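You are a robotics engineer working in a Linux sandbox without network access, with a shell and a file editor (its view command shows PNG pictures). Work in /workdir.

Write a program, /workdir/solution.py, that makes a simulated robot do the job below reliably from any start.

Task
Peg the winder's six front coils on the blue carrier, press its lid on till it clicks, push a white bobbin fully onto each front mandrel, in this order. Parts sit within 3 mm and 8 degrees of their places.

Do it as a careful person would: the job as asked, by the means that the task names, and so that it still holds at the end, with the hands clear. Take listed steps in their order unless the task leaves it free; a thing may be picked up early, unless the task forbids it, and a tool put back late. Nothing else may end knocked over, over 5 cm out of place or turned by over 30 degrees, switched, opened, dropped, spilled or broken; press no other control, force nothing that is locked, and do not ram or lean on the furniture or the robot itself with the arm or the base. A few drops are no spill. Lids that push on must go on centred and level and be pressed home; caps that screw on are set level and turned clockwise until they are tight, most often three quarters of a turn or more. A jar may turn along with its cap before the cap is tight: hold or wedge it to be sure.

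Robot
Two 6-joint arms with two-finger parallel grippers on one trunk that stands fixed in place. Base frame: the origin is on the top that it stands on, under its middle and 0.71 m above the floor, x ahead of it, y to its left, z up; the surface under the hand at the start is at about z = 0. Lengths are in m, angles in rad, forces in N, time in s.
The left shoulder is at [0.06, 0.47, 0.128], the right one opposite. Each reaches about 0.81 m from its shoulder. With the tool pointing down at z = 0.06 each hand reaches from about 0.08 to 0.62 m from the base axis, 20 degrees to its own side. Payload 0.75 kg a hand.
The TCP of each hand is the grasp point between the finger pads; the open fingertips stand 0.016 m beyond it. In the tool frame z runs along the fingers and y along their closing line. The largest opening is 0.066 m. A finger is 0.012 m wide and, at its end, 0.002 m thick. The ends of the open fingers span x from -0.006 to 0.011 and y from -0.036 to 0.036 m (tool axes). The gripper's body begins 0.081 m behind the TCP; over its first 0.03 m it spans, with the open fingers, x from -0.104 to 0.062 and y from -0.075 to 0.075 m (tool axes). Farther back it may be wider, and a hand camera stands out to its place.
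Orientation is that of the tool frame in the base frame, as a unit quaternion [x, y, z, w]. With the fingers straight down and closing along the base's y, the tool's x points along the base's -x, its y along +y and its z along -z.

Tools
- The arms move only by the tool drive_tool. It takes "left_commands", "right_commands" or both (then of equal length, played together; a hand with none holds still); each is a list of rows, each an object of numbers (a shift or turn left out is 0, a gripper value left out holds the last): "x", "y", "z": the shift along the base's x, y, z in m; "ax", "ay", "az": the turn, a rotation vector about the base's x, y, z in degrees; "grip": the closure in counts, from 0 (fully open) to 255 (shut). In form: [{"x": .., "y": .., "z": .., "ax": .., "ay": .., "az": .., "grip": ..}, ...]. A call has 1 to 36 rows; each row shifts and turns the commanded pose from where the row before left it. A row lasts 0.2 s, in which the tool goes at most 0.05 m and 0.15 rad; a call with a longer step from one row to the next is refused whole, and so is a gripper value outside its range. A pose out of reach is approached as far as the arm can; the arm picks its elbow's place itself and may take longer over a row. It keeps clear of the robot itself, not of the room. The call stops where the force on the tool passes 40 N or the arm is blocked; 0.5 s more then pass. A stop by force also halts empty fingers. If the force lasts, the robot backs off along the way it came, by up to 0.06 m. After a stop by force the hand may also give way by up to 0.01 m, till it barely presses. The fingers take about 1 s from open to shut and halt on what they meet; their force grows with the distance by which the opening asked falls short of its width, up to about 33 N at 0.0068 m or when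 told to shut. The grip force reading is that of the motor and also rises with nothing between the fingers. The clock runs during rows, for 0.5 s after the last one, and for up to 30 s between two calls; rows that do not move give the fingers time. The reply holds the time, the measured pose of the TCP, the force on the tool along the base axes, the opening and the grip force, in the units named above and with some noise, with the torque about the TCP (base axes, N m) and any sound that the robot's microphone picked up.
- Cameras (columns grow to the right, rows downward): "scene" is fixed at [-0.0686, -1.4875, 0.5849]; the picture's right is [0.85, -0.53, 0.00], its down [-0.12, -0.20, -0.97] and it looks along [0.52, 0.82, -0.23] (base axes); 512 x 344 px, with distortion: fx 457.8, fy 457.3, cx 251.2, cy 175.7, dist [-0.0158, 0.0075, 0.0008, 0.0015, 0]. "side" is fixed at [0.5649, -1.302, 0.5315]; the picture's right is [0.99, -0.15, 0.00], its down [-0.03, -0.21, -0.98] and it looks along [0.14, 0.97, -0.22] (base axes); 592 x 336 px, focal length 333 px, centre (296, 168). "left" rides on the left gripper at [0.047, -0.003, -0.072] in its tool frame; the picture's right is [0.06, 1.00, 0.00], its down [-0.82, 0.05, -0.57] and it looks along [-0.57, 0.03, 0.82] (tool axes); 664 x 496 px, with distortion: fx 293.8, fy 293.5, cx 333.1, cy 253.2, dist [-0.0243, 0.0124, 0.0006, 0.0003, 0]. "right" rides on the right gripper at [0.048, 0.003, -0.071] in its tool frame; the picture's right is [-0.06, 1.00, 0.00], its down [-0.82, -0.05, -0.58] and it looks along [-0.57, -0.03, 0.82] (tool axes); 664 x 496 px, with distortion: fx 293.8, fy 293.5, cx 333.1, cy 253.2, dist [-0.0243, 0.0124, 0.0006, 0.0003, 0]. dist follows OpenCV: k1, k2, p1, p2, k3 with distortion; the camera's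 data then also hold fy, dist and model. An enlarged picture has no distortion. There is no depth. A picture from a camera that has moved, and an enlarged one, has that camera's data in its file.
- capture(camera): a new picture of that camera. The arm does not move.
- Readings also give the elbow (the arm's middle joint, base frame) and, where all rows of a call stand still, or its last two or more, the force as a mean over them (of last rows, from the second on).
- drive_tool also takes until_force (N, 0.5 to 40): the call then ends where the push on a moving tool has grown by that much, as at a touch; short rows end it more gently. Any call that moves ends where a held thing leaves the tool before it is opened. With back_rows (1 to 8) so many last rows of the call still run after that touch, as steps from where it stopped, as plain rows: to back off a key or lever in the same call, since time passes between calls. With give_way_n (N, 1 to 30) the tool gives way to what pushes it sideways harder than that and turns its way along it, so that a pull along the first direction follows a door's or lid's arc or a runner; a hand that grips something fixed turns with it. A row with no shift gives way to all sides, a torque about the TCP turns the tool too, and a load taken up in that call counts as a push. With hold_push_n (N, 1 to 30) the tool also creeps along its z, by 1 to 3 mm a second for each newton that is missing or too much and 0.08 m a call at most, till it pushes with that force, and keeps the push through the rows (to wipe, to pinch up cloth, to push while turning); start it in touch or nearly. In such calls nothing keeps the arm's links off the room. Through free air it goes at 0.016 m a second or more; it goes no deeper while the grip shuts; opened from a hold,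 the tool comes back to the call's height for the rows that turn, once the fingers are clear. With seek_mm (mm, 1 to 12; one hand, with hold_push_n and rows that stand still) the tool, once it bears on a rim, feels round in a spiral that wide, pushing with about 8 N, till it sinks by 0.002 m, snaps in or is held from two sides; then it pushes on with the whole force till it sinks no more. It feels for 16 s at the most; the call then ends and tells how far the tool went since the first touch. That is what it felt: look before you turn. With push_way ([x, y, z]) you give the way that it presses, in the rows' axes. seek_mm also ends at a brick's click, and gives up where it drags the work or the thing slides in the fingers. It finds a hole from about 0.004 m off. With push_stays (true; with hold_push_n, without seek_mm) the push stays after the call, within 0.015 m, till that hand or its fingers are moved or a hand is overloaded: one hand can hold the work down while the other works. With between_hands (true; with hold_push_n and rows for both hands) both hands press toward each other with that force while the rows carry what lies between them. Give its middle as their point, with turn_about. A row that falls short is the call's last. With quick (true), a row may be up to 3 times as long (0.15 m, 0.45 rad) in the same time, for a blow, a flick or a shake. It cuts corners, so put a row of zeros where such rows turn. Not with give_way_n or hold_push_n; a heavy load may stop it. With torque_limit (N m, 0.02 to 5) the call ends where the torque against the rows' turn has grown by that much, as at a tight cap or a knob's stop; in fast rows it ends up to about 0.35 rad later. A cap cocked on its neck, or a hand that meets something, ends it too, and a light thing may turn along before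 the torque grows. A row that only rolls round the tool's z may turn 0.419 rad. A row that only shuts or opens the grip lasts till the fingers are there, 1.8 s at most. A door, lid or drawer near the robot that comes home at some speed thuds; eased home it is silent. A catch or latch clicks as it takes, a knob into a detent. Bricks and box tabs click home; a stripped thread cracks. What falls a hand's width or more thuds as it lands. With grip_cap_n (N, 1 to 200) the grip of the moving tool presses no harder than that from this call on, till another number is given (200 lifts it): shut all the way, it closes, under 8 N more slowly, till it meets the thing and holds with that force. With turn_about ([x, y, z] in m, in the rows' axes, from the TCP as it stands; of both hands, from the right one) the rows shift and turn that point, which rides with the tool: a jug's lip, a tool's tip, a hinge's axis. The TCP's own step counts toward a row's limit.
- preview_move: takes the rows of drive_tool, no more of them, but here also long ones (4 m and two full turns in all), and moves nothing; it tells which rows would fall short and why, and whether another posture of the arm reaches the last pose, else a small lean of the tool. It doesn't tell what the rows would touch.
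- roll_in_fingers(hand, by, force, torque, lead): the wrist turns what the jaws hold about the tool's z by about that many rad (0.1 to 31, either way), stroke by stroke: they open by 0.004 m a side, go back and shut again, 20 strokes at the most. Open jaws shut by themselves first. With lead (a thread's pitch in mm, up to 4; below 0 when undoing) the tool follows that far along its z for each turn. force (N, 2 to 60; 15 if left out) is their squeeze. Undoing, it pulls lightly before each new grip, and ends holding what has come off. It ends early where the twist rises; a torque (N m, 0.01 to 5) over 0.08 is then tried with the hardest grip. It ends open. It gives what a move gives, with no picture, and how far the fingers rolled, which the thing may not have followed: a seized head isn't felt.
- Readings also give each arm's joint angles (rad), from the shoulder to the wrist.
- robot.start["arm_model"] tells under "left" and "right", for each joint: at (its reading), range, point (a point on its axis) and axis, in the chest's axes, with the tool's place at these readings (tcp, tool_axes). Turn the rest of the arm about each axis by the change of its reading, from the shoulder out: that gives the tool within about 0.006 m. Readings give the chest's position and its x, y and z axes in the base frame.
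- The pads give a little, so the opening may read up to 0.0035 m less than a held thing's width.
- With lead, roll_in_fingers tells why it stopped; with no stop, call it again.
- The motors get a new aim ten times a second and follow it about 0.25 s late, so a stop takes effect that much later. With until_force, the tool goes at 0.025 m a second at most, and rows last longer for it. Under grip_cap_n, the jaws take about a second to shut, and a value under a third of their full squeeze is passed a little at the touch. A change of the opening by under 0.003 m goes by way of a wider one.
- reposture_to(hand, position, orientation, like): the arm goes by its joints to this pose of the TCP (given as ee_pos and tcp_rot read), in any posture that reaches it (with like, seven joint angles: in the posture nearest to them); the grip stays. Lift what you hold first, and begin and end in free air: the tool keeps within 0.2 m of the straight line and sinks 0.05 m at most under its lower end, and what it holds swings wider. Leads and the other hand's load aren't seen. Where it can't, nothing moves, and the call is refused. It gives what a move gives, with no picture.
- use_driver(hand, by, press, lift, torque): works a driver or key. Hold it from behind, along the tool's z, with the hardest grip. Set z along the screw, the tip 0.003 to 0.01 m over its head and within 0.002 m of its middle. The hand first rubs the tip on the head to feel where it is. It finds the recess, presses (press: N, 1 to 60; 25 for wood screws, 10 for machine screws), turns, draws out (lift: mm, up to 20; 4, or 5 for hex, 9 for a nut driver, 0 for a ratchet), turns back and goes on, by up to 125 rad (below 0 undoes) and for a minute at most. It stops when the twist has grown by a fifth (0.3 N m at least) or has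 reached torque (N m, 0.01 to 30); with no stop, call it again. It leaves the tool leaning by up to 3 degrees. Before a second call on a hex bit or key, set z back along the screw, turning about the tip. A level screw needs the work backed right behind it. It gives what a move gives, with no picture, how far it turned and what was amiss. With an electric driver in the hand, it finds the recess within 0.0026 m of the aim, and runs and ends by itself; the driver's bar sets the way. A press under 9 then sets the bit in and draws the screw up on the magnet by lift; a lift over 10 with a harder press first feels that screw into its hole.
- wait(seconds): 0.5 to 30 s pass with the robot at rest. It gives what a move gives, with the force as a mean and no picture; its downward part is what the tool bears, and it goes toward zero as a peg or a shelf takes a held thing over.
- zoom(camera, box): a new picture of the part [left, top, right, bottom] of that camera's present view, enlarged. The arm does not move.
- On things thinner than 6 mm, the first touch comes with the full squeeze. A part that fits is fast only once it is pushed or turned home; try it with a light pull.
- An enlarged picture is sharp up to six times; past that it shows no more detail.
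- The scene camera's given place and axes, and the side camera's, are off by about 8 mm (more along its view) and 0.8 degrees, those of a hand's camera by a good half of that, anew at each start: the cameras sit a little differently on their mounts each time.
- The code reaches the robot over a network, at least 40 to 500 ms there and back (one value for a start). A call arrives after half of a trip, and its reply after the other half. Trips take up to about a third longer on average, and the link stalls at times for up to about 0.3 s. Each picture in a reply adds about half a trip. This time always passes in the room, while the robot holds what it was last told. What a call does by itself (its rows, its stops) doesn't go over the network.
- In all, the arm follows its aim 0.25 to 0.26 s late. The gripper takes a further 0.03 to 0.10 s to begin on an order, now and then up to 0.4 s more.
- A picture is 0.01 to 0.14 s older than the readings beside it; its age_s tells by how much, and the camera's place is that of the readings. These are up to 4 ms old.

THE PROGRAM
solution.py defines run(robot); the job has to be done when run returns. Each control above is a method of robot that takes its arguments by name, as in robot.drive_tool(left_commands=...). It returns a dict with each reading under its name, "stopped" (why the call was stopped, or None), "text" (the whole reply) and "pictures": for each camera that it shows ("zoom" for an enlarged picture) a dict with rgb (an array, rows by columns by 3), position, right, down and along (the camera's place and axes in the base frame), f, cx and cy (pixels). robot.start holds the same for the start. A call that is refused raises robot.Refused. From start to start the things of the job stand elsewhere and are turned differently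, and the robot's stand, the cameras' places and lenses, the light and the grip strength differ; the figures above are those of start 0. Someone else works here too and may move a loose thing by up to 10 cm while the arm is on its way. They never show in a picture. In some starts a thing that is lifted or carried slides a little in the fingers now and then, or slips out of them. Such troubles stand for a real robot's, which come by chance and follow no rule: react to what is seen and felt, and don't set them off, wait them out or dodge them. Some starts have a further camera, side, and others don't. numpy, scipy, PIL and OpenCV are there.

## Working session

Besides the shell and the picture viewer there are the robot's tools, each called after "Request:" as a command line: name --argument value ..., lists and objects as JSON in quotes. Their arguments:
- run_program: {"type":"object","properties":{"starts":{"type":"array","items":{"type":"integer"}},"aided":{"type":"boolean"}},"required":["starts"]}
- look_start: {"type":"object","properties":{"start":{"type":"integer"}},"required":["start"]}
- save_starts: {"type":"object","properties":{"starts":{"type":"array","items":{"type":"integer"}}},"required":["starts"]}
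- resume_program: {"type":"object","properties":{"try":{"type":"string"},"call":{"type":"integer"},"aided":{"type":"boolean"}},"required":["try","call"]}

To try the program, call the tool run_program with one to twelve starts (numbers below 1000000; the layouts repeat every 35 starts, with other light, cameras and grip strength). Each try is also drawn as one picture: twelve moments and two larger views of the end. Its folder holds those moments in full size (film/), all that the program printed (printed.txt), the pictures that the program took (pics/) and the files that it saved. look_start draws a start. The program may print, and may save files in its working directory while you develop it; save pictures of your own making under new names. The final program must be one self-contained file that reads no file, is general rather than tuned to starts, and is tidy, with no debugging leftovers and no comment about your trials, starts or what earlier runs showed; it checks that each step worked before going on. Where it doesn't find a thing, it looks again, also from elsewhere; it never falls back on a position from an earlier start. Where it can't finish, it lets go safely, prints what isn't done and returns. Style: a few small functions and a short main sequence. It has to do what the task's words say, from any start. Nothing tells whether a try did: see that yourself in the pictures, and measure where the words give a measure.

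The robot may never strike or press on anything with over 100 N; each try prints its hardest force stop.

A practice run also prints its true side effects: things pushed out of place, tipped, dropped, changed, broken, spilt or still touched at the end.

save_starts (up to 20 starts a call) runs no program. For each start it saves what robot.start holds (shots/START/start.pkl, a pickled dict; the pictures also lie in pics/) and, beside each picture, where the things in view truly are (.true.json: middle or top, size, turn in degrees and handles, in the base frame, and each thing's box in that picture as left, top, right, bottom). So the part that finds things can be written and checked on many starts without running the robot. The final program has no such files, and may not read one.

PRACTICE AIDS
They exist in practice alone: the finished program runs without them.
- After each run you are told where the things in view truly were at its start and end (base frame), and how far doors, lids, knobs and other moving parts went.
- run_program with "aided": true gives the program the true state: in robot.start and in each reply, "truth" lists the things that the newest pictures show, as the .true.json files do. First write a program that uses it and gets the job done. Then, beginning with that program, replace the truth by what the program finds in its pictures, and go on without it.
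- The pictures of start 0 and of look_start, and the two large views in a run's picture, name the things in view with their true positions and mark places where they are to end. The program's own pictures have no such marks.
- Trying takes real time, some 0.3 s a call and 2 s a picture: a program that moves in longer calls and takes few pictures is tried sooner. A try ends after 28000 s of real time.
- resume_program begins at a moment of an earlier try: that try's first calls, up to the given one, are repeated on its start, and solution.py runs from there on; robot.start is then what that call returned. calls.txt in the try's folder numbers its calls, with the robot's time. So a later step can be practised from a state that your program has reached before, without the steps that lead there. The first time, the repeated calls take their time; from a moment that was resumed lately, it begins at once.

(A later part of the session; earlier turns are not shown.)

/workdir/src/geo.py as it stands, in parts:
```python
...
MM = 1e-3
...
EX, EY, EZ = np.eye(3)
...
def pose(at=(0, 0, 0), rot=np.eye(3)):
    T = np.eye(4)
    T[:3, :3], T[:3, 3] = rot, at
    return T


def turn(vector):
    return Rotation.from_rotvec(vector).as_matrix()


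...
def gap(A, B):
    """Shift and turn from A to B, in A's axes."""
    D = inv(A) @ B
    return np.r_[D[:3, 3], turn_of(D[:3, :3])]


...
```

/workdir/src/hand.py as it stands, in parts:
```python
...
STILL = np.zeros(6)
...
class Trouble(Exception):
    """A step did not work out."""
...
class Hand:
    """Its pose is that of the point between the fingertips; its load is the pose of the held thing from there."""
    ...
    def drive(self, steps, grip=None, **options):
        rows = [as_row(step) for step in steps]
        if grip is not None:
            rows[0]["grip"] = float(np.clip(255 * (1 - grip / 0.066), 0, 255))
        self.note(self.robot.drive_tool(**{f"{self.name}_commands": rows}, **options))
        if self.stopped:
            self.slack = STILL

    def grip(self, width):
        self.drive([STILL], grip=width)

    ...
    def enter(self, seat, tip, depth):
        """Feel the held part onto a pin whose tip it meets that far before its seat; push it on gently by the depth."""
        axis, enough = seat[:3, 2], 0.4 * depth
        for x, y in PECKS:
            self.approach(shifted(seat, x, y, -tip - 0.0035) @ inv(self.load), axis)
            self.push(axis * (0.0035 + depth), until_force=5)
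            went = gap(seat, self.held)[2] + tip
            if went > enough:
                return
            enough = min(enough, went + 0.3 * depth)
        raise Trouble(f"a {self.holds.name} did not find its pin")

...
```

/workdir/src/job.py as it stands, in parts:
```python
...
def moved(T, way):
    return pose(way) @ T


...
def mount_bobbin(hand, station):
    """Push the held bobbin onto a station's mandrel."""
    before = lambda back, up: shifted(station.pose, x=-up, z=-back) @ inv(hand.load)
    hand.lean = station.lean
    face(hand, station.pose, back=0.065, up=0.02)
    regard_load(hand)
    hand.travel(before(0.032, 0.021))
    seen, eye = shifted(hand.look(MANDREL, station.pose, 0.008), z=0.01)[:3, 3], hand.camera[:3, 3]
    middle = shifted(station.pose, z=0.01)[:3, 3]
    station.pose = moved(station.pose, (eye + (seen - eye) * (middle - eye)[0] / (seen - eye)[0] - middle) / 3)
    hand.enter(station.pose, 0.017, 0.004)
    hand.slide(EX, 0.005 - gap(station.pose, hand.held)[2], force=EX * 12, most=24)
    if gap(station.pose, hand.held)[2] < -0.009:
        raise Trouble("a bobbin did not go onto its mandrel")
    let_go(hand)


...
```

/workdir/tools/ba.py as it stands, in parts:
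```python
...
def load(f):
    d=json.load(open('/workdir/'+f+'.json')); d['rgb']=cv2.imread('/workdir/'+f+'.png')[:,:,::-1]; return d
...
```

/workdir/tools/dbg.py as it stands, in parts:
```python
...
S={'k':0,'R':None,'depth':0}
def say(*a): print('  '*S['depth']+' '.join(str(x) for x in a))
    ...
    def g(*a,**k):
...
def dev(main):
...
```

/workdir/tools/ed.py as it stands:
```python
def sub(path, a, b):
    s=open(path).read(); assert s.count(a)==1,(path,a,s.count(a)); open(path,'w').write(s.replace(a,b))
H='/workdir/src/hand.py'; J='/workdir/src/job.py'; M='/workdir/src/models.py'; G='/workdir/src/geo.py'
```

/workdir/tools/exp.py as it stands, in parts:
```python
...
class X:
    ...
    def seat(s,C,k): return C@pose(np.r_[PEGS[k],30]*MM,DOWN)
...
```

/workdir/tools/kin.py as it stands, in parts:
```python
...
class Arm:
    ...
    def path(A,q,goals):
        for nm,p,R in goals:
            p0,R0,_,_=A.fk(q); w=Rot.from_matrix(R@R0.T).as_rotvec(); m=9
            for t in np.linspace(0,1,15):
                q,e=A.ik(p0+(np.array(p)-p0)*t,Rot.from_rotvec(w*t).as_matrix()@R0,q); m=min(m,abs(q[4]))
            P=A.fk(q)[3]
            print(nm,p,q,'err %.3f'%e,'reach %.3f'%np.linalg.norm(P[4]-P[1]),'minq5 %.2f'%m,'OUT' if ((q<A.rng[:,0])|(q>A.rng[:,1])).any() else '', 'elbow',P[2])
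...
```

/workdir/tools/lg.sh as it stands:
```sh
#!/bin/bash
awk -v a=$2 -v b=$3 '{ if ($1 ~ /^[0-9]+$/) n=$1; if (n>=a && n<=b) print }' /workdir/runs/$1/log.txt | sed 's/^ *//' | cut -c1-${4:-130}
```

```bash
cd /workdir; f(){ grep -v -E "^\s*[0-9]+ (let_go|rest|lift|approach)" runs/$1/log.txt | awk -v a=$2 -v b=$3 '{ if ($1 ~ /^[0-9]+$/) n=$1; if (n>=a && n<=b) print }' | sed 's/^ *//; s/stopped in row/ST/; s/(right hand).*//; s/(left hand).*//' | grep -v -E "^approach|^>" | cut -c1-100; echo; }; f 032_start207 545 595; f 032_start209 515 570;  f 032_start209 590 640; grep -A6 "not seen" runs/032_start20[48]/log.txt | grep sight; grep -B8 "not seen" runs/032_start20[48]/log.txt | grep -E "sight|look"
```

```text
545 face r t 843.5 [ 356.  -397.2  239. ] F [-0.3  0.4  2.2] w 23.0 32.2  
look v131 coil sh 0.80 [-0.2 -0.4  0.3  1.  -0.1  0. ] at [ 359.  -398.5  238.9]
load [ -3.4  -0.2 -11.6   1.4   0.1   0.1]
547 mount_bobbin r t 845.4 [ 397.4 -396.7  237.9] F [-2.7 -0.9 -1.6] w 23.0 32.3  
look v132 mandrel sh 0.72 [-0.2  4.1  0.8 -0.6 -0.5  0.1] at [ 434.2 -395.   215.5]
555 enter r t 859.9 [ 413.4 -396.3  215.6] F [-2.3 -0.6  0.5] w 23.0 31.9 ST 4 
561 enter r t 871.6 [ 413.8 -396.   216. ] F [-2.1  0.  -1. ] w 22.9 31.7 ST 4 
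entered [ -0.1   0.5 -15.4   0.1   0.    0.6]
562 slide r t 872.9 [ 414.  -395.9  215.8] F [-16.9  -1.2   0.9] w 23.0 32.0  
563 slide r t 874.7 [ 416.1 -393.7  215.7] F [-16.6  -0.9  -1.8] w 22.3 31.7  
564 slide r t 875.8 [ 417.4 -392.6  215.8] F [-18.9   0.6   1.2] w 22.2 32.6  
565 slide r t 877.0 [ 417.9 -392.3  215.8] F [-28.9  -1.2  -0.8] w 22.0 31.9  
566 slide r t 878.8 [ 417.5 -392.1  216. ] F [-7.7 -0.2 -1.1] w 22.0 31.7  
slide -> 0.0041
!! TROUBLE at 566 in mount_bobbin : a bobbin did not go onto its mandrel | 
567  r t 879.8 [ 417.5 -392.2  216. ] F [-9.3  0.6 -1.2] w 22.0 32.1  
568  r t 881.8 [ 377.3 -398.9  218. ] F [ 2.9  0.2 -0.2] w 22.0 32.1  
look v133 coil sh 0.65 [ 0.6  0.1 -3.5  7.2  0.6 -1.6] at [ 376.8 -400.1  217. ]
look v134 coil sh 0.81 [ 0.  -1.8 -2.3  2.3 -0.8  0.3] at [ 377.8 -400.1  217.6]
load [ -3.4  -0.1 -14.   11.7  -0.7   0.3]
570 put_down r t 887.2 [147.2 -79.1  48.3] F [-0.3 -0.7  1.5] w 21.9 32.2  
571 put_down r t 888.6 [146.2 -78.8  42.9] F [-0.1  0.7  2.2] w 21.9 31.9  
572 put_down r t 892.0 [146.  -78.9  22.9] F [1.1 2.5 2.4] w 21.9 32.0 ST 13 
575 hover r t 896.5 [143.  -72.4 163.1] F [-0.5 -4.5 -0.5] w 35.0 0.0  
sightings [(140, -76), (263, -404)]
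look v135 coil sh 0.61 [-3.5 -1.   4.9  0.2  0.3 92.8] at [139.  -79.5  20.1]
tray 0.344
lean 0
579 grab r t 899.6 [142.7 -80.6  85.6] F [-0.4  1.7  0.7] w 35.0 0.0  
580 grab r t 900.5 [143.4 -80.2  66.4] F [-1.1  0.1  0.4] w 35.0 0.1  
look v136 coil sh 0.77 [-2.6  1.  -1.  -0.2 -1.1  1.5] at [141.5 -79.3  21.2]
584 grab r t 907.3 [143.2 -79.4  24.7] F [0.1 0.7 1.5] w 35.0 0.0  
585 grab r t 908.6 [143.3 -79.9  24.2] F [ 1.1 -0.6  4.8] w 23.3 32.3  
look v137 coil sh 0.83 [-1.8  0.4  1.6 -0.  -0.1 -0.3] at [144.3 -75.6  98.1]
load [ -2.9   0.1 -11.1  -0.4  -0.4  -0.1]
589 face r t 917.2 [ 355.8 -394.7  246.1] F [-0.6  1.1  1.9] w 23.3 31.7  
look v138 coil sh 0.72 [-0.3 -0.3  0.3  1.1  0.1  0.2] at [ 360.  -395.4  246. ]
look v139 coil sh 0.69 [-0.3 -1.5  0.5 -5.8  0.2  0.9] at [ 360.  -395.1  246. ]
look v140 coil sh 0.69 [-0.3  1.2  0.5  7.8  0.1 -0.5] at [ 360.  -395.4  246. ]
look v141 coil sh 0.46 [-0.7 -0.3  0.4  0.4 -1.3 -0.3] at [ 361.1 -395.4  248.6]
look v142 coil sh 0.48 [ 0.8 -0.2 -3.   0.8  1.4 -0. ] at [ 356.5 -395.4  242. ]
look v143 coil sh 0.37 [-6.7 -0.5  5.9  1.   2.5  0.9] at [ 370.  -395.3  253.6]
look v144 coil sh 0.47 [-2.9 -0.4  5.2 -1.5 -0.3 -0.6] at [ 363.  -395.4  245.6]
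load [ -3.1  -0.2 -10.8   0.7  -0.3   0.2]
591 mount_bobbin r t 920.8 [ 395.7 -396.2  236.8] F [-2.4 -0.7  0.5] w 23.2 31.9  
look v145 mandrel sh 0.73 [ 0.1  2.8  0.8 -0.6 -0.4  0. ] at [ 434.2 -394.9  215.2]
595 enter r t 927.1 [ 415.7 -396.7  216.7] F [-5.1  0.1  1. ] w 23.2 32.6  
entered [ -0.7  -1.1 -12.7  -0.1   0.1   0.3]

515 grab r t 776.5 [ 217.2 -394.4   32. ] F [0.9 0.4 2.7] w 35.0 0.1  
516 grab r t 777.6 [ 217.  -394.5   31.8] F [1.6 0.4 4. ] w 23.2 22.9  
look v103 coil sh 0.82 [-0.8  1.   1.8  0.9  0.8  0.4] at [ 216.1 -394.2  104.1]
load [ -1.7   0.1 -12.5   0.7   0.7   0.5]
520 face r t 785.4 [ 322.9 -194.2  243.6] F [0.4 0.2 1.8] w 23.2 22.7  
look v104 coil sh 0.75 [-0.1 -0.   0.3  0.8 -0.1  0.4] at [ 325.7 -194.8  241.8]
look v105 coil sh 0.74 [ 0.  -2.   0.3 -7.4  0.2  0.2] at [ 325.5 -195.1  241.7]
look v106 coil sh 0.70 [ 0.   1.4  0.3  7.5 -0.  -0.4] at [ 325.5 -195.1  241.7]
look v107 coil sh 0.40 [-0.1 -0.   0.5  0.5 -1.2  0.7] at [ 326.5 -194.8  244.2]
look v108 coil sh 0.44 [ 0.3 -0.2 -2.4  0.4  2.2 -0.9] at [ 322.9 -194.9  238.3]
look v109 coil sh 0.36 [-3.3 -0.2  4.  -0.3  0.4 -0.1] at [ 332.2 -195.2  247.9]
look v110 coil sh 0.43 [-5.7  0.1  3.9  0.3  1.5 -0.3] at [ 327.1 -194.8  243.3]
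load [ -1.7   0.1 -12.2   1.5   0.6   0.8]
522 mount_bobbin r t 789.1 [ 363.2 -197.1  245.9] F [-0.4 -0.5 -2.7] w 23.2 23.4  
look v111 mandrel sh 0.73 [ 0.1  0.9  0.8 -0.6 -0.5 -0.3] at [ 397.8 -194.3  224.4]
527 enter r t 797.3 [ 378.  -193.4  226. ] F [-0.2 -0.8  0.3] w 23.2 23.0 ST 4 
entered [ -0.1   0.7 -15.3   0.    0.1   0.4]
528 slide r t 798.4 [ 378.  -192.8  225.5] F [-8.7 -6.2  0.5] w 23.2 22.6  
529 slide r t 800.1 [ 379.3 -191.   225.2] F [-16.9  -4.8  -0.3] w 22.9 23.1  
530 slide r t 801.3 [ 380.8 -189.3  225.1] F [-14.8  -3.8   0.3] w 22.3 23.0  
531 slide r t 802.4 [ 380.9 -188.7  225.2] F [-18.3  -4.   -1.6] w 22.2 22.6  
532 slide r t 803.5 [ 381.2 -188.1  225.2] F [-20.2  -3.1   1.5] w 22.2 23.4  
533 slide r t 804.6 [ 381.5 -187.4  225.1] F [-20.3  -3.9   1.4] w 22.2 23.1  
534 slide r t 805.7 [ 381.4 -186.2  224.9] F [-23.9  -6.2   1.3] w 22.1 23.2  
535 slide r t 806.8 [ 381.7 -185.3  224.9] F [-28.3  -6.6   1.6] w 22.1 23.1  
536 slide r t 808.5 [ 381.2 -186.9  225.1] F [-1.8  1.6 -0.3] w 22.1 23.1  
slide -> 0.0037
!! TROUBLE at 536 in mount_bobbin : a bobbin did not go onto its mandrel | 
537  r t 809.5 [ 381.1 -187.   225.1] F [-2.6  1.6 -1.1] w 22.1 22.5  
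538  r t 811.4 [ 342.1 -194.3  227.8] F [ 1.1  3.3 -2. ] w 22.1 23.3  
look v112 coil sh 0.68 [ 0.  -1.3 -2.6  5.  -1.  -2.8] at [ 342.3 -196.4  226.3]
look v113 coil sh 0.85 [ 0.  -2.2 -2.2  1.5 -1.1 -0.3] at [ 342.5 -195.2  226.3]
load [ -1.7  -0.  -14.6  11.   -0.6   0.4]
540 put_down r t 816.4 [141.7 -80.5  44.1] F [0.6 0.7 1.7] w 22.0 23.1  
541 put_down r t 817.7 [142.  -80.1  38.1] F [-0.1  0.4  1.6] w 22.0 23.5  
542 put_down r t 821.1 [142.2 -78.4  19.3] F [-0.4  0.7  1.5] w 22.2 23.0 ST 13 
545 hover r t 825.6 [145.1 -72.  164.4] F [ 0.1 -4.2 -1.1] w 35.2 0.0  
sightings [(138, -80), (196, -326), (236, -314), (236, 121), (244, -352), (383, -126), (412, 42), (4
look v114 coil sh 0.68 [-3.2  0.4  3.9 -0.1  0.  92.2] at [138.4 -83.2  21.1]
tray 0.306
lean 0
549 grab r t 828.5 [140.8 -83.5  88.1] F [0.7 0.4 0.8] w 35.2 0.1  
550 grab r t 829.3 [141.4 -83.   67.3] F [-0.6  1.3  1.5] w 35.2 0.0  
look v115 coil sh 0.83 [-0.5  0.6  0.1  0.3 -0.8  0.4] at [138.7 -82.5  21. ]
553 grab r t 833.8 [140.9 -82.1  24. ] F [-0.7  1.1  1.3] w 35.2 0.1  
554 grab r t 835.0 [140.8 -82.2  23.7] F [-0.7  1.2  3.8] w 23.5 23.1  
look v116 coil sh 0.81 [-1.9  0.2  1.9  1.5  0.2  0.3] at [141.1 -78.2  95.8]
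load [ -2.6   0.2 -11.2   1.4   0.1   0.8]
558 face r t 842.1 [ 317.3 -192.2  252.5] F [-0.1  0.8  2.2] w 23.3 22.9  
look v117 coil sh 0.73 [-0.  -0.   0.1  0.2 -0.1  0.2] at [ 321.1 -192.5  252.4]
look v118 coil sh 0.59 [ 0.5 -1.9 -0.8 -5.5  1.3  1.5] at [ 320.1 -192.6  251.8]
look v119 coil sh 0.70 [-0.1  1.5  0.3  6.2 -0.3 -1. ] at [ 321.2 -192.5  252.5]
look v120 coil sh 0.40 [-0.5 -0.3  0.4 -1.2 -1.4 -1.4] at [ 322.3 -192.7  255. ]
look v121 coil sh 0.42 [-5.   0.   9.3 -2.  -0.8 -0.8] at [ 328.9 -192.6  256.6]
look v122 coil sh 0.33 [-6.5 -0.1  5.9 -0.2  2.3  1.5] at [ 331.2 -192.6  260. ]
look v123 coil sh 0.46 [-4.1  0.3  8.3  2.5  1.5  3.4] at [ 326.9 -192.3  254.5]
load [ -2.7   0.1 -11.2   1.6  -0.    0.9]
560 mount_bobbin r t 845.6 [ 362.3 -195.9  244.4] F [-0.9 -1.7  0.1] w 23.3 22.9  
look v124 mandrel sh 0.72 [-0.3  0.6  0.9 -0.6 -0.5 -0.4] at [ 397.9 -194.2  224.7]
564 enter r t 851.6 [ 378.2 -193.7  225.7] F [-3.5 -3.7  1.5] w 23.3 22.7  
entered [ -0.6   0.2 -14.1   0.2   0.    0.2]
565 slide r t 852.7 [ 379.3 -194.   226.2] F [-6.  -5.   1.5] w 23.3 23.0  
566 slide r t 854.4 [ 382.5 -194.4  226.6] F [-11.6  -2.9   1.3] w 23.3 22.6  
567 slide r t 855.5 [ 382.8 -194.3  226.5] F [-16.   -4.5   2.1] w 23.3 23.1  
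568 slide r t 856.7 [ 384.7 -194.2  226.3] F [-17.9  -5.6   2.6] w 23.3 22.6  
569 slide r t 857.8 [ 386.3 -194.1  226.5] F [-18.8  -6.3   1.9] w 23.3 23.4  
570 slide r t 858.9 [ 388.6 -194.3  226.5] F [-17.6  -5.7   2.5] w 23.3 23.2  

591 grab r t 886.2 [ 234.6 -434.2   32.4] F [0.9 0.8 1.7] w 35.4 0.0  
592 grab r t 887.5 [ 234.4 -434.2   32.1] F [0.  0.  4.3] w 23.4 23.4  
look v129 coil sh 0.82 [-1.4 -0.5  1.6  0.8  0.5  0.4] at [ 234.7 -433.6  104.5]
load [ -2.2  -0.1 -12.1   0.9   0.6   0.2]
596 face r t 895.1 [ 321.2 -296.5  245.1] F [-0.5  1.3  1.4] w 23.4 22.9  
look v130 coil sh 0.71 [ 0.  -0.1  0.2 -1.4 -0.2 -0.8] at [ 324.6 -297.4  244. ]
look v131 coil sh 0.76 [-0.1 -1.5  0.5 -7.5 -0.4  0.2] at [ 324.8 -297.1  244.1]
look v132 coil sh 0.71 [ 0.   1.6  0.2  6.5 -0.2 -0.8] at [ 324.6 -297.4  244. ]
look v133 coil sh 0.41 [-0.3  0.2  0.6 -0.  -1.6  0.6] at [ 325.8 -297.1  246.7]
look v134 coil sh 0.44 [-5.1  0.2  9.1  0.5 -0.4  0.8] at [ 332.1 -297.5  248.3]
look v135 coil sh 0.36 [-6.   0.1  6.1 -0.9  2.1 -0.8] at [ 334.4 -297.5  251.7]
look v136 coil sh 0.37 [-5.5  0.2  5.   0.5  1.5 -0.3] at [ 327.  -297.2  246. ]
load [ -2.3   0.1 -11.7   1.4   0.2   0.4]
598 mount_bobbin r t 898.7 [ 360.7 -295.5  247.8] F [-2.  -2.   0.1] w 23.4 22.8  
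look v137 mandrel sh 0.81 [ 0.5  0.4  0.8 -0.7 -0.1 -0.3] at [ 396.6 -294.4  225.6]
604 enter r t 908.9 [ 376.3 -293.5  226.4] F [-3.5 -1.5 -0.1] w 23.1 23.2 ST 4 
entered [  0.3   0.3 -15.3   0.    0.2   0.3]
605 slide r t 910.0 [ 376.3 -293.1  226.4] F [-13.8  -5.4   0. ] w 23.1 23.1  
606 slide r t 911.7 [ 377.9 -291.2  225.6] F [-16.4  -4.2  -1.3] w 22.8 23.1  
607 slide r t 912.8 [ 379.2 -289.9  225.1] F [-15.2  -2.5  -0.7] w 22.1 22.7  
608 slide r t 913.9 [ 380.  -289.2  224.8] F [-20.3  -4.6  -0.7] w 22.1 23.5  
609 slide r t 915.0 [ 379.9 -288.6  224.4] F [-25.1  -4.1  -0.1] w 22.1 22.6  
610 slide r t 916.7 [ 379.7 -289.8  225.3] F [-2.6 -1.8 -1.9] w 22.1 23.0  
slide -> 0.0036
!! TROUBLE at 610 in mount_bobbin : a bobbin did not go onto its mandrel | 
611  r t 917.6 [ 379.7 -290.2  225.7] F [-0.8 -1.6 -0.9] w 22.1 23.1  
612  r t 919.5 [ 340.  -293.7  230.1] F [ 2.3  3.2 -1.2] w 22.1 22.8  
look v138 coil sh 0.70 [ 2.1 -0.5 -5.7  2.2 -2.5 -2.7] at [ 337.7 -294.6  227. ]
look v139 coil sh 0.71 [ 2.1 -2.8 -5.5 -1.  -2.3  0.3] at [ 337.6 -294.5  226.9]
look v140 coil sh 0.54 [ 2.7  2.2 -6.5  5.6 -0.8 -5.1] at [ 336.8 -294.5  226.4]
look v141 coil sh 0.32 [-6.1 -0.8  1.9  1.9 -0.3 -3.9] at [ 347.3 -295.1  236.9]
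look v142 coil sh 0.85 [-2.6 -0.4 -2.   7.   5.1 -1.2] at [ 340.7 -294.6  228.6]
load [ -1.9  -0.3 -14.5   8.4  -6.6   0.2]
614 put_down r t 925.7 [140.3 -78.2  44.8] F [0.2 1.3 1.3] w 22.1 23.1  
615 put_down r t 927.0 [140.5 -78.1  39.3] F [-0.4  1.6  1.5] w 22.1 23.2  
616 put_down r t 930.2 [140.5 -76.8  20.5] F [0.4 0.4 1.4] w 22.1 22.6 ST 12 
619 hover r t 934.8 [144.1 -72.1 164.1] F [-0.9 -4.2 -1.5] w 35.1 0.0  
sightings [(138, -80), (196, -324), (236, -311), (236, 121), (253, -361), (384, -126), (412, 42), (4
look v143 coil sh 0.70 [-3.5 -0.6  4.   0.2 -0.  88. ] at [137.4 -83.5  21. ]
tray 0.308
lean 0
623 grab r t 937.6 [139.1 -82.6  89. ] F [-0.4  0.9  2.1] w 35.1 0.1  
624 grab r t 938.5 [141.4 -83.1  66.4] F [-0.8  1.2  1.7] w 35.1 0.0  
look v144 coil sh 0.82 [ 0.2  0.8  0.1  0.4 -0.8  0.6] at [137.4 -82.9  20.9]
629 grab r t 947.1 [142.2 -81.9  22.3] F [0.7 1.9 1.7] w 35.1 0.1  
630 grab r t 948.4 [140.8 -81.8  21.4] F [-0.6  0.   4.2] w 22.7 22.9  
look v145 coil sh 0.80 [-1.6  0.7  1.7 -0.2  0.1 -0.6] at [140.  -79.   97.4]
load [ -1.2   0.1 -13.6  -0.1  -0.3  -0.3]
634 face r t 956.2 [ 316.8 -291.4  256.1] F [-0.2  0.8  1.5] w 22.7 22.8  
look v146 coil sh 0.74 [-0.1 -0.3  0.3 -0.6 -0.2 -0.1] at [ 318.7 -291.7  254. ]
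look v147 coil sh 0.68 [-0.  -1.9  0.2 -5.9  0.1  1.2] at [ 318.5 -291.5  253.9]
look v148 coil sh 0.61 [ 0.4  1.7 -0.6  5.3  1.2 -1.6] at [ 317.7 -291.7  253.4]
look v149 coil sh 0.41 [ 0.3 -0.4  0.5 -0.7 -1.  -6. ] at [ 319.5 -291.8  256.2]
look v150 coil sh 0.38 [-5.2 -0.1  8.3  2.1  0.3  1.4] at [ 325.5 -291.3  257.7]
look v151 coil sh 0.37 [-5.9 -0.3  6.9  0.4  2.3  1.6] at [ 328.9 -291.5  261.8]
look v152 coil sh 0.50 [-4.9 -0.6  7.8 -1.4  4.1 -0.8] at [ 324.3 -291.9  255.9]
load [ -1.3  -0.2 -13.3  -0.6  -0.4  -0.5]
636 mount_bobbin r t 959.7 [ 360.8 -294.1  247.5] F [-1.4 -1.9 -0.1] w 22.7 22.6  
look v153 mandrel sh 0.82 [ 0.9  0.2  0.  -0.9 -0.1 -0.5] at [ 395.8 -294.4  225. ]

runs/032_start204/log.txt-      look v010 lid sh 0.52 [-11.9  11.  -14.7  -0.7  -1.    3.8] at [218.4 -52.3  61.6]
runs/032_start204/log.txt-      look v011 lid sh 0.41 [ -8.5   6.3 -30.5  -2.6   1.3  -1.9] at [227.  -46.9  91.7]
runs/032_start208/log.txt-          sightings [(249, -72)]
runs/032_start208/log.txt-        look v007 lid sh 0.93 [-0.8 -1.3  8.   0.6 -0.2  4. ] at [250.8 -74.3  39. ]
runs/032_start208/log.txt-      look v008 lid sh 0.00 [-12.9   7.8 -22.4   0.5  -0.3  -1.3] at [264.  -66.2  61.7]
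```

```bash
cd /workdir; cat tools/mounts.py; python tools/mounts.py 031 032 | tail -12; grep -B14 -A3 "not seen" runs/032_start204/log.txt | cut -c1-120 | sed 's/^ *//'; grep -A4 "not seen" runs/032_start208/log.txt | head -1;  grep sightings runs/032_start208/log.txt | head -3;  grep sightings runs/032_start204/log.txt | head -3
```

```text
import sys,glob,pickle; sys.path[:0]=['/workdir/src','/workdir/tools']
from job import *
from rec import mmdeg
np.set_printoptions(precision=1,suppress=True,linewidth=190,floatmode='fixed',sign=' ')
def tcp(r,h): return pose(r[h+'_ee_pos'],Rotation.from_quat(r[h+'_tcp_rot']).as_matrix())@TIPS
def onplane(e,T,x):
    seen=shifted(T,z=0.01)[:3,3]; eye=e['camera'][:3,3]
    return eye+(seen-eye)*(x+0.01-eye[0])/(seen-eye)[0]-EX*0.01
R=[]
for d in sorted(sum([glob.glob('/workdir/runs/%s*'%a) for a in sys.argv[1:]],[])):
    L=pickle.load(open(d+'/log.pkl','rb'))['log']; first={}
    for i,e in enumerate(L):
        if e.get('kind_')=='mandrel' and i+2<len(L) and L[i+1]['tag']=='approach':
            h=e['hand']; ld=e['load']; st=e['guess'][:3,3]; M=onplane(e,e['found'],st[0])
            key=[k for k in first if k[0]==h and abs(k[1]-st[1])<.03]; key=key[0] if key else (h,st[1]); retry=key in first; st0=first.setdefault(key,st)
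            P=lambda k:tcp(L[k]['r'],h)
            lean=(e['camera']@inv(e['eye']))[:3,:3]@tcp(e['r'],h)[:3,:3].T
            far=lambda k:shifted(pose(P(k)[:3,3],lean@P(k)[:3,:3])@ld,z=0.019)[:3,3]-EX*0.019
            j=i+1; pecks=[]
            while L[j]['tag'] in('approach','enter'):
                if L[j]['tag']=='enter': pecks.append(far(j)-st0)
                j+=1
            k=j
            while L[k+1]['tag']=='slide': k+=1
            ok=L[j]['tag']=='slide' and (far(k)-st0)[0]>-0.009
            R.append(dict(run=d[14:],n=e['n'],h=h,y=st[1],share=e['share'],M=M-st0,raw=e['found'][:3,3]-st0,st=st-st0,pecks=np.array(pecks),ok=ok,end=far(k)-st0,retry=retry,view=e['view'],load=mmdeg(gap(np.eye(4),ld))))
pickle.dump(R,open('/tmp/mounts.pkl','wb'))
G=[r for r in R if r['ok']]
T=np.array([r['pecks'][-1] for r in G])*1e3; M=np.array([r['M'] for r in G])*1e3; raw=np.array([r['raw'] for r in G])*1e3
print(len(R),len(G))
for w in 0,.25,.5,.75,1: E=(T-w*M)[:,1:]; print(w,'mean',E.mean(0),'std',E.std(0).round(2).tolist(),'max',np.abs(E-E.mean(0)).max(0))
E=(T-raw)[:,1:]; print('raw',E.mean(0),E.std(0).round(2).tolist())
print('engaged depth past tip',np.percentile(T[:,0]+17,[0,5,25,50,75,95,100]))
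miss=np.concatenate([r['pecks'][:len(r['pecks'])-r['ok'],0] for r in R])*1e3+17; print('miss depth',np.percentile(miss,[0,5,25,50,75,95,100]))
print('end',np.percentile([r['end'][0]*1e3 for r in G],[0,5,25,50,75,95,100]))
147 143
0 mean [ 0.1  1.2] std [0.69, 0.86] max [ 1.8  2.6]
0.25 mean [-0.0  1.0] std [0.5, 0.8] max [ 1.3  2.4]
0.5 mean [-0.1  0.8] std [0.72, 0.82] max [ 2.7  2.7]
0.75 mean [-0.2  0.7] std [1.13, 0.92] max [ 4.1  3.0]
1 mean [-0.3  0.5] std [1.59, 1.08] max [ 5.5  3.3]
raw [-0.3  0.6] [1.56, 1.26]
engaged depth past tip [ 1.9  2.2  3.0  3.4  4.0  4.4  4.9]
miss depth [-1.2 -0.4  0.0  0.4  0.7  1.3  1.7]
end [-1.1  2.2  3.2  3.9  4.8  6.2  7.7]
> park_lid r call 18
> take r lid call 18
> find r lid call 18
19 hover r t 26.5 [251.2 -91.  166.1] F [-1.7 -4.2 -1. ] w 44.8 0.0  
sightings [(210, -65)]
look v009 lid sh 0.91 [ 0.  -3.1  3.1  2.8 -2.6  1. ] at [211.  -68.1  43.9]
tray 0.312
lean 0
> grab r lid call 22
23 grab r t 28.3 [210.9 -64.  112.1] F [0.6 0.  0.9] w 52.8 0.1  
24 grab r t 29.0 [210.  -62.1  94.7] F [ 0.7 -0.4  1.6] w 52.8 0.0  
look v010 lid sh 0.52 [-11.9  11.  -14.7  -0.7  -1.    3.8] at [218.4 -52.3  61.6]
26 grab r t 30.0 [218.7 -51.9 105.4] F [-2.  -3.3 -0.8] w 52.8 0.0  
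look v011 lid sh 0.41 [ -8.5   6.3 -30.5  -2.6   1.3  -1.9] at [227.  -46.9  91.7]
!! TROUBLE at 27 in grab : the lid was not seen where it was expected | 
28  r t 31.1 [219.2 -51.7 105.8] F [-1.9 -3.6 -1.1] w 52.8 0.0  
29  r t 32.8 [220.9 -50.6 145.6] F [ 0.5 -0.2 -2.1] w 52.8 0.1  
> park_lid r call 29
      !! TROUBLE at 21 in grab : the lid was not seen where it was expected | 
          sightings [(249, -72)]
          sightings []
          sightings [(177, -53)]
          sightings [(210, -65)]
          sightings [(283, -62)]
          sightings [(277, 85)]
```

```bash
cd /workdir; sed -i "s/pecks.append(far(j)-st0)/pecks.append(far(j)-st0); stops.append(bool(L[j]['r']['stopped']))/; s/j=i+1; pecks=\[\]/j=i+1; pecks=[]; stops=[]/; s/R.append(dict(/R.append(dict(stops=stops,/" tools/mounts.py; python tools/mounts.py 031 032 >/dev/null; cat > /tmp/a.py <<'E'
import pickle,numpy as np
np.set_printoptions(precision=1,suppress=True,linewidth=190)
R=pickle.load(open('/tmp/mounts.pkl','rb'))
print('ok stopped',np.sort([r['pecks'][-1,0]*1e3+17 for r in R if r['ok'] and r['stops'][-1]]))
print('ok not stopped',np.sort([r['pecks'][-1,0]*1e3+17 for r in R if r['ok'] and not r['stops'][-1]])[:20])
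m=[(p[0]*1e3+17,s) for r in R for p,s in list(zip(r['pecks'],r['stops']))[:len(r['pecks'])-r['ok']]]
print('miss not stopped',np.sort([a for a,s in m if not s]),'of',len(m))
for r in R:
    if not r['ok'] or len(r['pecks'])>5: print(r['run'],r['n'],r['h'],'%.3f'%r['y'],'sh%.2f'%r['share'],r['M'][1:]*1e3,r['load'],'\n   ',' '.join('%.1f,%.1f:%.1f%s'%(p[1]*1e3,p[2]*1e3,p[0]*1e3+17,'s'*s) for p,s in zip(r['pecks'],r['stops'])),r['ok'])
E
python /tmp/a.py
```

```text
ok stopped [2.  2.1 2.6 2.7 2.9 3.2 3.2 3.2 3.6 3.7 4.2 4.5 4.9]
ok not stopped [1.9 2.  2.1 2.1 2.2 2.2 2.2 2.3 2.3 2.3 2.4 2.4 2.5 2.6 2.6 2.6 2.7 2.7 2.8 2.8]
miss not stopped [-0.1 -0.   0.1  0.3  0.4  0.5  0.5  0.7  0.7  0.7  1.3  1.3  1.4  1.5  1.5  1.5  1.5] of 184
031_start25 414 right -0.070 sh0.75 [0.2 1. ] [ -2.2   0.1 -13.3   0.1   0.1   0.1] 
    1.5,0.9:-0.3s 0.9,0.3:-0.2s 0.7,0.9:-0.3s 2.6,1.2:-0.2s -0.5,-0.3:-0.3s 2.9,-0.6:-0.2s -1.2,2.6:0.7s 4.5,2.3:0.1s -2.1,-0.7:-0.2s 3.3,-0.6:-0.0s -0.1,2.7:3.8 True
031_start26 339 left 0.127 sh0.80 [-0.1 -0.4] [ -1.8   0.3 -12.6  -0.9   0.3  -0.3] 
    -0.4,0.3:0.3s -0.3,-0.2:0.0s -2.0,0.1:0.5s 0.5,1.5:0.4s -2.0,-1.2:0.3s 1.5,-0.8:0.4s -4.1,0.3:0.5s 1.7,1.4:0.4s -3.5,-1.3:0.6s 2.8,-1.1:0.2s -1.9,3.5:0.6s 0.9,3.3:2.6s True
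032_start202 544 right -0.253 sh0.76 [-2.4  0.8] [  0.    0.1 -12.1   0.9   0.2   0.6] 
    -0.9,0.6:0.1s -0.7,0.9:0.2s -1.3,0.2:0.5s 1.2,1.4:0.1s -1.7,-0.4:0.1s 0.6,-0.2:0.4s -3.1,1.8:0.7s 2.6,0.5:0.3s -3.5,-0.0:0.4s 2.5,-1.3:0.6s -0.9,3.5:3.4 True
032_start206 578 right -0.297 sh0.72 [-1.9  3.9] [  1.4   0.2 -13.   -1.3  -0.4  -0.2] 
    -0.3,1.3:0.3s -0.2,1.3:0.3s -2.3,3.2:0.5s 0.9,2.3:0.5s -1.8,0.1:0.4s 0.8,0.3:0.4s -3.8,3.7:0.7s 4.0,2.5:0.4s -4.0,0.3:0.5s 3.4,0.7:0.2s -1.5,5.9:0.8s 1.6,4.5:0.4s -1.1,-2.5:0.4s 0.7,-1.5:0.4s -4.1,5.0:0.9s 3.2,4.2:0.5s -3.8,-1.5:0.7s 3.0,-2.2:0.5s False
032_start207 548 right -0.399 sh0.72 [ 4.1 -0. ] [ -3.4  -0.2 -11.6   1.4   0.1   0.1] 
    1.7,-0.3:1.2s 1.9,0.1:1.6s False
032_start209 523 right -0.195 sh0.73 [ 0.9 -0.3] [ -1.7   0.1 -12.2   1.5   0.6   0.8] 
    1.0,-0.1:1.7s False
032_start209 599 right -0.295 sh0.81 [ 0.4 -0.7] [ -2.3   0.1 -11.7   1.4   0.2   0.4] 
    0.5,-0.6:1.7s False
032_start29 470 right -0.103 sh0.82 [2.2 0.5] [ -3.   -0.3 -12.2   0.3  -0.3   0.1] 
    0.7,0.8:-0.2s 1.0,-0.0:-0.1s 0.4,1.4:0.0s 2.5,2.0:0.2s 0.6,-0.3:0.2s 2.6,-1.0:0.2s -2.0,1.5:0.1s 5.1,2.2:0.4s -1.6,-0.4:0.0s 5.4,-0.6:0.4s 0.1,3.2:3.7 True
032_start29 588 right -0.308 sh0.81 [ 5.  -0.3] [ -2.5  -0.3 -12.    1.3  -1.5   0.1] 
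    1.9,-0.1:-0.0s 2.7,-0.1:-0.1s 1.0,0.4:-0.3s 3.5,1.7:0.1s 0.8,-1.2:-0.2s 3.9,-0.8:-0.0s -1.3,1.4:-0.4s 5.6,1.1:0.4s -0.8,-1.6:-0.3s 5.6,-1.4:0.1s 1.8,2.7:3.8 True
032_start29 653 right -0.409 sh0.76 [ 5.9 -1.5] [ -2.7  -0.3 -11.1   0.9  -0.3   0.1] 
    1.8,-0.4:0.6s 2.6,0.0:0.8s 1.0,0.7:0.5s 3.1,2.2:0.9s 1.2,-1.7:0.9s 3.0,-1.7:1.0s -1.7,-0.4:0.3s 5.8,1.8:1.2s -1.7,-1.5:0.8s 5.1,-1.2:1.1s 1.5,2.2:4.1 True
```

```bash
cd /workdir; grep -l -E "left the|thud|slip" runs/0[23]*/log.txt runs/0[23]*/calls.txt 2>/dev/null | head; grep -h -E "left the|thud|slip" runs/0[23]*/log.txt | cut -c1-250 | head; cat > /tmp/a.py <<'E'
import sys,glob,pickle; sys.path[:0]=['/workdir/src','/workdir/tools']
from rec import *
for d in sorted(glob.glob('/workdir/runs/029_start*')+glob.glob('/workdir/runs/03*_start*')):
    L=pickle.load(open(d+'/log.pkl','rb'))['log']; out=[]
    import re
    lines=open(d+'/log.txt').read().split('\n'); prev=None; n=0
    for l in lines:
        s=l.strip()
        if re.match(r'\d+ ',s): n=int(s.split()[0])
        if 'let_go' in s or 'TROUBLE' in s: prev=None
        if s.startswith('load ['):
            v=np.array(s[6:-1].split(),float)
            if prev is not None and (np.abs(v-prev)[:3].max()>2 or np.abs(v-prev)[3:].max()>5): out.append((n,(v-prev)))
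            elif prev is None and (np.abs(v[3:]).max()>7 or not -18<v[2]<-9): out.append((n,'first',v))
            prev=v
    if out: print(d[-12:],out)
E
python /tmp/a.py
```

```text
runs/022_start1/log.txt
136 face r t 207.7 [343.3 -67.  219.9] F [-0.3 -1.7 -0.4] w 0.0 17.0 stopped in row 1 (right hand): the held thing left the tool; the commanded pose is now the 
      !! TROUBLE at 136 in face : the right hand was stopped on its way | ght hand): the held thing left the tool; the comma
/029_start10 [(284, 'first', array([ -5.2,  -0.1, -11.1,   0.3,  19.1,   0. ]))]
/029_start11 [(352, 'first', array([ -0.4,  -0.3, -12.4,  -0.3,  10.1,  -0.3])), (430, 'first', array([ -3.9,  -0.4, -12.7,   1.2,   8.3,   0.8])), (542, 'first', array([ -4.1,  -0.3, -10.8,  -0.4,  10.1,   0. ]))]
/029_start12 [(318, 'first', array([-7.9, -0.2, -9.5, -1.1, 28.7, -0.2])), (381, 'first', array([ -3.6,  -0.3, -10.8,  -0.5,  19.1,  -0.3])), (559, 'first', array([ -2.7,   0.1, -13.3,  -0. ,   9.9,   0.7]))]
/029_start31 [(317, 'first', array([ -2.6,  -0.2, -13.3,  -2.4,  10. ,  -1.3])), (559, 'first', array([ -0.4,  -0.2, -14.7,   0.3,  -8.3,  -1.2]))]
s/029_start7 [(295, 'first', array([-3.4,  0. , -8.9,  0.4,  9.4,  0.1]))]
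s/029_start9 [(247, array([ 0. ,  0. ,  4.1,  0.5, -1. ,  0.7]))]
/030_start11 [(291, 'first', array([ -1.1,  -0.3, -13.4,  -0.3,  10. ,  -0.1])), (348, 'first', array([ -1.5,  -0.3, -13.2,   0.8,   9.7,   1.1])), (522, 'first', array([ -2.2,  -0.3, -14.2,  -0.5,  10. ,  -0.2]))]
/030_start13 [(25, 'first', array([ -1.6,  -0.2, -11.2,  -1.3,  10.5,   1. ])), (283, 'first', array([ -6.4,  -0.1, -10. ,  -1.2,  18.8,   0.2])), (408, 'first', array([ -0.2,  -0.1, -11.1,  -0.5,  -9.6,  -0.8])), (535, 'first', array([  0.8,   0.2, -12.4,  -0.1, -10.7,  -0.7])), (685, 'first', array([ -0.2,  -0.1, -14. ,  -8.9,   0.3,   0. ]))]
/030_start17 [(278, 'first', array([  0.1,  -0.2, -11.5,  -1.1,   8.6,  -0. ]))]
/030_start18 [(275, array([ 1.3, -0.2,  3.9,  0.1, -2.5, -0.2])), (310, 'first', array([ -2.9,  -0.1, -11.6,   0.5,   9.2,   0.8]))]
/030_start21 [(283, 'first', array([ -1.9,   0. , -12.3,   0.6,   9.5,   4.1])), (594, 'first', array([ -0.1,  -0.3, -14.1,   7.6,  -0.8,  -0.2])), (634, 'first', array([ -0.4,  -0.1, -14.2,   8.5,  -0.7,   0.2])), (665, 'first', array([ -0.8,  -0.1, -14.2,   8.7,  -0.7,   0.2])), (695, 'first', array([ -1.2,  -0.1, -14.1,   8.9,  -0.7,   0.2]))]
/030_start23 [(340, 'first', array([ -2.4,   0.1, -10.5,   0.5,   9.7,   0.8]))]
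/030_start24 [(283, 'first', array([ -0.3,  -0.2, -12.2,  -0.3,   9.9,  -0. ]))]
/030_start34 [(31, 'first', array([-9.9,  1.1, -2.2,  3.9, 52.8,  1.1])), (308, 'first', array([-9.5,  0.1, -9.3,  0.6, 30.1,  1.2])), (364, 'first', array([ -0.5,   0.1, -13. ,   0.5,  10.1,  -0.9]))]
/031_start13 [(604, 'first', array([  1. ,   0.1, -12.8,  -1. , -11.3,  -1.2]))]
/031_start21 [(290, 'first', array([ -1. ,   0.1, -13.3,   0.4,  10. ,   0.3]))]
/031_start22 [(277, array([-0.4,  0. ,  3.8,  0.4, -0.2,  1.2])), (310, 'first', array([-7.9,  0.1, -9.6, -0.6, 30.4,  0.2])), (374, 'first', array([ -4.5,  -0.1, -13. ,   0.2,  19.7,   1.2]))]
/031_start25 [(290, 'first', array([ -3.1,   0.1, -14. ,   1.6,  20.4,   1.5]))]
/031_start28 [(319, 'first', array([ -3.8,  -0. , -11.9,   1.3,   9.4,   1. ])), (461, 'first', array([ -0. ,  -0.3,  -9.6,  -1.2, -18.8,  -0.4])), (520, 'first', array([  1.8,  -0. , -12. ,  -1.6,  -9.7,  -1.3]))]
/031_start29 [(578, 'first', array([  1.9,  -0.1, -15.9,  -1.1, -13.5,   2.3]))]
/031_start32 [(368, 'first', array([ -4.2,  -0.1, -18.3,  -0.4,  -0.6,  -0.1]))]
/031_start34 [(368, 'first', array([ -3.7,  -0.1, -10.9,   0.1,  19.5,  -0.3])), (439, 'first', array([ -3. ,   0.2, -13.2,   0.7,   8.5,   0.2]))]
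032_start200 [(333, 'first', array([ -3.9,  -0.3, -11. ,   0.1,  19.7,  -1.5]))]
032_start201 [(301, 'first', array([ -2.2,  -0.2, -12.7,  -2.6,   9.4,  -2.1]))]
032_start203 [(335, 'first', array([ -3.4,  -0.1, -12.2,   0.2,  11. ,  -0.7])), (469, 'first', array([  3.5,   0.1, -13.4,  -0.2, -10.4,  -0.4])), (532, 'first', array([  2.9,   0.1, -12.4,  -0.4, -10.7,  -1.1])), (633, 'first', array([  3.1,  -0.1, -12. ,  -0.6,  -9.3,  -0.9]))]
032_start204 [(514, 'first', array([  8.5,  -0.3, -13.2,  -3. , -22.1,  -7.4]))]
032_start206 [(453, 'first', array([  3.4,   0. , -13.3,   0.2, -11.3,  -0.6]))]
032_start207 [(275, array([ 0.2, -2.3, -0.2, -0.3, -0.3, -0.1])), (278, array([0. , 2.5, 0. , 0.3, 0.2, 0.1])), (568, 'first', array([ -3.4,  -0.1, -14. ,  11.7,  -0.7,   0.3]))]
032_start209 [(28, 'first', array([ -3.9,  -0.6, -10.1,  -1.3,  20.1,  -0.2])), (333, 'first', array([ -2.4,   0.4, -14.5,   2.1,  20.1,   2.9])), (406, 'first', array([ -4.2,  -0.2, -11.8,   0.7,  10.6,  -0.3])), (538, 'first', array([ -1.7,  -0. , -14.6,  11. ,  -0.6,   0.4])), (612, 'first', array([ -1.9,  -0.3, -14.5,   8.4,  -6.6,   0.2]))]
/032_start29 [(447, 'first', array([  4.6,  -0.4, -10.9,   0. , -20.9,   0.4]))]
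```

```bash
cd /workdir; cat > /tmp/a.py <<'E'
import sys,glob,pickle,re,numpy as np
np.set_printoptions(precision=1,suppress=True,linewidth=190)
Z={}
for d in sorted(glob.glob('/workdir/runs/02[5-9]_start*')+glob.glob('/workdir/runs/03*_start*')):
    n=0; top=''
    for l in open(d+'/log.txt'):
        s=l.strip()
        if re.match(r'\d+ ',s): n=int(s.split()[0]); tag=s.split()[1]
        if l.startswith('> '): top=s.split()[1]
        if s.startswith('load ['):
            v=np.array(s[6:-1].split(),float); Z.setdefault((top,tag),[]).append((v[2],d[-12:],n))
for k,v in Z.items():
    v.sort(); print(k,len(v),np.percentile([a[0] for a in v],[0,5,50,95]),v[-3:])
E
python /tmp/a.py; tools/lg.sh 031_start22 266 284 100
```

```text
266 approach r t 375.8 [ 103.8 -198.7   59.7] F [0.4 0.2 2.1] w 53.3 0.0  
267 approach r t 377.6 [ 103.2 -200.8   60.3] F [0.3 0.  1.5] w 53.3 0.1  
approach 2 calls, miss [-0.1  0.2 -1.   0.   0.   0.1]
268 grab r t 379.4 [ 102.1 -202.1   44.8] F [0.9 0.7 2.7] w 52.8 0.0  
269 grab r t 381.1 [ 102.  -201.9   44.9] F [ 1.1 -1.9  7.3] w 43.4 24.9  
270 lift r t 382.3 [ 101.5 -199.4   61.2] F [-0.7 -0.4 -3.5] w 43.4 24.9  
271 lift r t 383.5 [ 101.4 -196.9  119.9] F [ 0.1  0.2 -3.5] w 43.4 25.0  
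look v058 lid sh 0.93 [ 2.9 -0.7 -1.6  1.5 -1.  -0.3] at [  97.8 -196.9  115.4]
load [  1.8   0.2 -11.    1.5  -0.9  -0.4]
273 close_lid r t 386.5 [209.8  -4.4 124.1] F [-1.3 -4.8 -1.8] w 43.4 24.8  
274 close_lid r t 387.3 [206.8  -1.9 112.6] F [-0.1 -0.2  0.6] w 43.4 25.5  
look v059 lid sh 0.97 [ 0.3 -0.1 -0.5 -0.8 -0.1 -0.6] at [202.2  -2.4 107.3]
load [  2.2   0.1 -11.5   0.7  -0.9  -1. ]
look v060 carrier sh 0.66 [-3.6 -2.8  0.2  2.  -2.1 -0.8] at [207.1  -5.2  24.1]
277 close_lid r t 390.2 [207.1  -0.9  67.3] F [ 0.5 -0.5  1.2] w 43.3 24.6  
look v061 lid sh 0.92 [-0.4  0.   3.8  0.4 -0.2  1.2] at [203.8  -2.2  57.5]
load [ 1.8  0.1 -7.7  1.1 -1.1  0.2]
look v062 carrier sh 0.60 [ 0.5  0.6 -1.1  1.3 -0.7 -0.2] at [203.7  -2.5  25.1]
280 approach r t 393.6 [205.   -0.3  67.3] F [-0.3 -1.6  0.6] w 43.3 24.6  
281 approach r t 395.3 [208.2  -1.1  63.5] F [ 0.9 -0.1  0.9] w 43.3 25.1  
282 approach r t 397.3 [206.    0.2  63.6] F [1.4 0.9 0.7] w 43.3 25.3  
283 approach r t 399.1 [207.4  -0.1  63.4] F [0.3 0.6 0.8] w 43.3 24.7  
284 approach r t 400.8 [205.4   0.2  64. ] F [0.  0.8 0.1] w 43.3 24.5  Traceback (most recent call last):
  File "/tmp/a.py", line 6, in <module>
    for l in open(d+'/log.txt'):
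             ~~~~^^^^^^^^^^^^^^
FileNotFoundError: [Errno 2] No such file or directory: '/workdir/runs/025_start19/log.txt'
```

```bash
cd /workdir; sed -i "s#glob.glob('/workdir/runs/02\[5-9\]_start\*')#glob.glob('/workdir/runs/029_start*')#" /tmp/a.py; python /tmp/a.py
```

```text
('park_lid', 'lift') 44 [-12.5 -12.2 -11.4  -9.6] [(np.float64(-9.6), '/030_start18', 24), (np.float64(-9.5), '/030_start24', 24), (np.float64(-2.2), '/030_start34', 31)]
('move_coil', 'peg_coil') 273 [-17.  -16.3 -14.1 -12.1] [(np.float64(-11.1), '/029_start12', 69), (np.float64(-11.0), '/030_start22', 170), (np.float64(-10.9), '/030_start11', 135)]
('close_lid', 'lift') 46 [-12.9 -12.4 -11.8  -9.9] [(np.float64(-9.9), '032_start201', 265), (np.float64(-9.8), 's/029_start8', 245), (np.float64(-9.2), '/030_start18', 269)]
('close_lid', 'close_lid') 92 [-13.2 -12.8 -11.7  -9.6] [(np.float64(-7.8), 's/029_start9', 247), (np.float64(-7.7), '/031_start22', 277), (np.float64(-5.5), '/030_start18', 275)]
('hand_over_bobbin', 'lift') 85 [-18.3 -14.3 -12.7 -10.6] [(np.float64(-9.6), '/031_start22', 310), (np.float64(-9.5), '/029_start12', 318), (np.float64(-8.9), 's/029_start7', 295)]
('fit_bobbin', 'lift') 275 [-16.9 -14.9 -12.8 -10.9] [(np.float64(-9.5), '032_start200', 357), (np.float64(-9.1), '/030_start23', 303), (np.float64(-9.1), '032_start203', 424)]
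('fit_bobbin', 'face') 270 [-16.3 -14.3 -12.3 -10.5] [(np.float64(-9.2), '/030_start24', 304), (np.float64(-8.8), '032_start203', 426), (np.float64(-8.2), '/030_start23', 305)]
('fit_bobbin', 'r') 14 [-15.8 -15.  -14.1 -12.4] [(np.float64(-13.0), '/031_start13', 628), (np.float64(-12.5), '/030_start13', 575), (np.float64(-12.1), '/030_start34', 592)]
('hand_over_bobbin', 'r') 1 [-9.3 -9.3 -9.3 -9.3] [(np.float64(-9.3), '/030_start34', 308)]
('close_lid', 'r') 2 [-13.8 -13.7 -13.1 -12.5] [(np.float64(-13.8), '/031_start13', 305), (np.float64(-12.4), '/031_start29', 348)]
```

```bash
cd /workdir; cat > /tmp/e.py <<'E'
import sys; sys.path.insert(0,'/workdir/tools')
from ed import *
sub(H,"axis, enough = seat[:3, 2], 0.4 * depth","axis, enough = seat[:3, 2], 0.47 * depth")
sub(H,"went + 0.3 * depth","went + 0.4 * depth")
sub(J,"    hand.enter(station.pose, 0.017, 0.004)","    hand.enter(moved(station.pose, EZ * MM), 0.017, 0.004)")
E
python /tmp/e.py
cat > tools/drop.py <<'E'
"""dev only: let a held thing fall on purpose, to practise the recovery"""
from dbg import *
def plan(drops):
    """drops: list of [kind name, tag, nth such travel, fraction]"""
    _t=H.Hand.travel; count={}
    def travel(self,*targets,**k):
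        if self.holds:
            key=(self.holds.name,S['R'].tag); count[key]=count.get(key,0)+1
            for d in drops:
                if tuple(d[:3])==key+(count[key],):
                    A,B=self.pose,targets[-1]; g=gap(A,B)*d[3]
                    _t(self,A@pose(g[:3],turn(g[3:])))
                    say('@@ DROP',d,self.pose[:3,3]*1e3)
                    self.grip(0.066); self.drive([STILL]*3); self.grip(0)
                    raise Trouble('dropped on purpose')
        return _t(self,*targets,**k)
    H.Hand.travel=travel
E
cat > solution.py <<'E'
import sys,os; sys.path.insert(0,'/workdir/tools')
from drop import *
P=[[('lid','put_down',1,.5),('lid','close_lid',1,.5),('bobbin','face',4,.3)],
   [('lid','close_lid',1,1),('bobbin','face',3,.05)],
   [('lid','close_lid',2,1),('bobbin','face',5,.05)],
   [('lid','close_lid',3,1),('bobbin','hand_over_bobbin',1,.5)],
   [('lid','close_lid',1,.05),('bobbin','put_down',1,.5)],
   [('lid','close_lid',1,.8),('bobbin','face',4,1)],
   [('coil','hover',4,1)],
   [('coil','hover',5,.6)],
   [('coil','hover',4,.05)],
   [('coil','peg_coil',3,1)],
   [('coil','hover',6,.7)],
   [('coil','hover',1,.7)]]
plan(P[int(os.getcwd().split('start')[-1])-210])
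run=dev(J.run)
E
```

```text
(no output)
```

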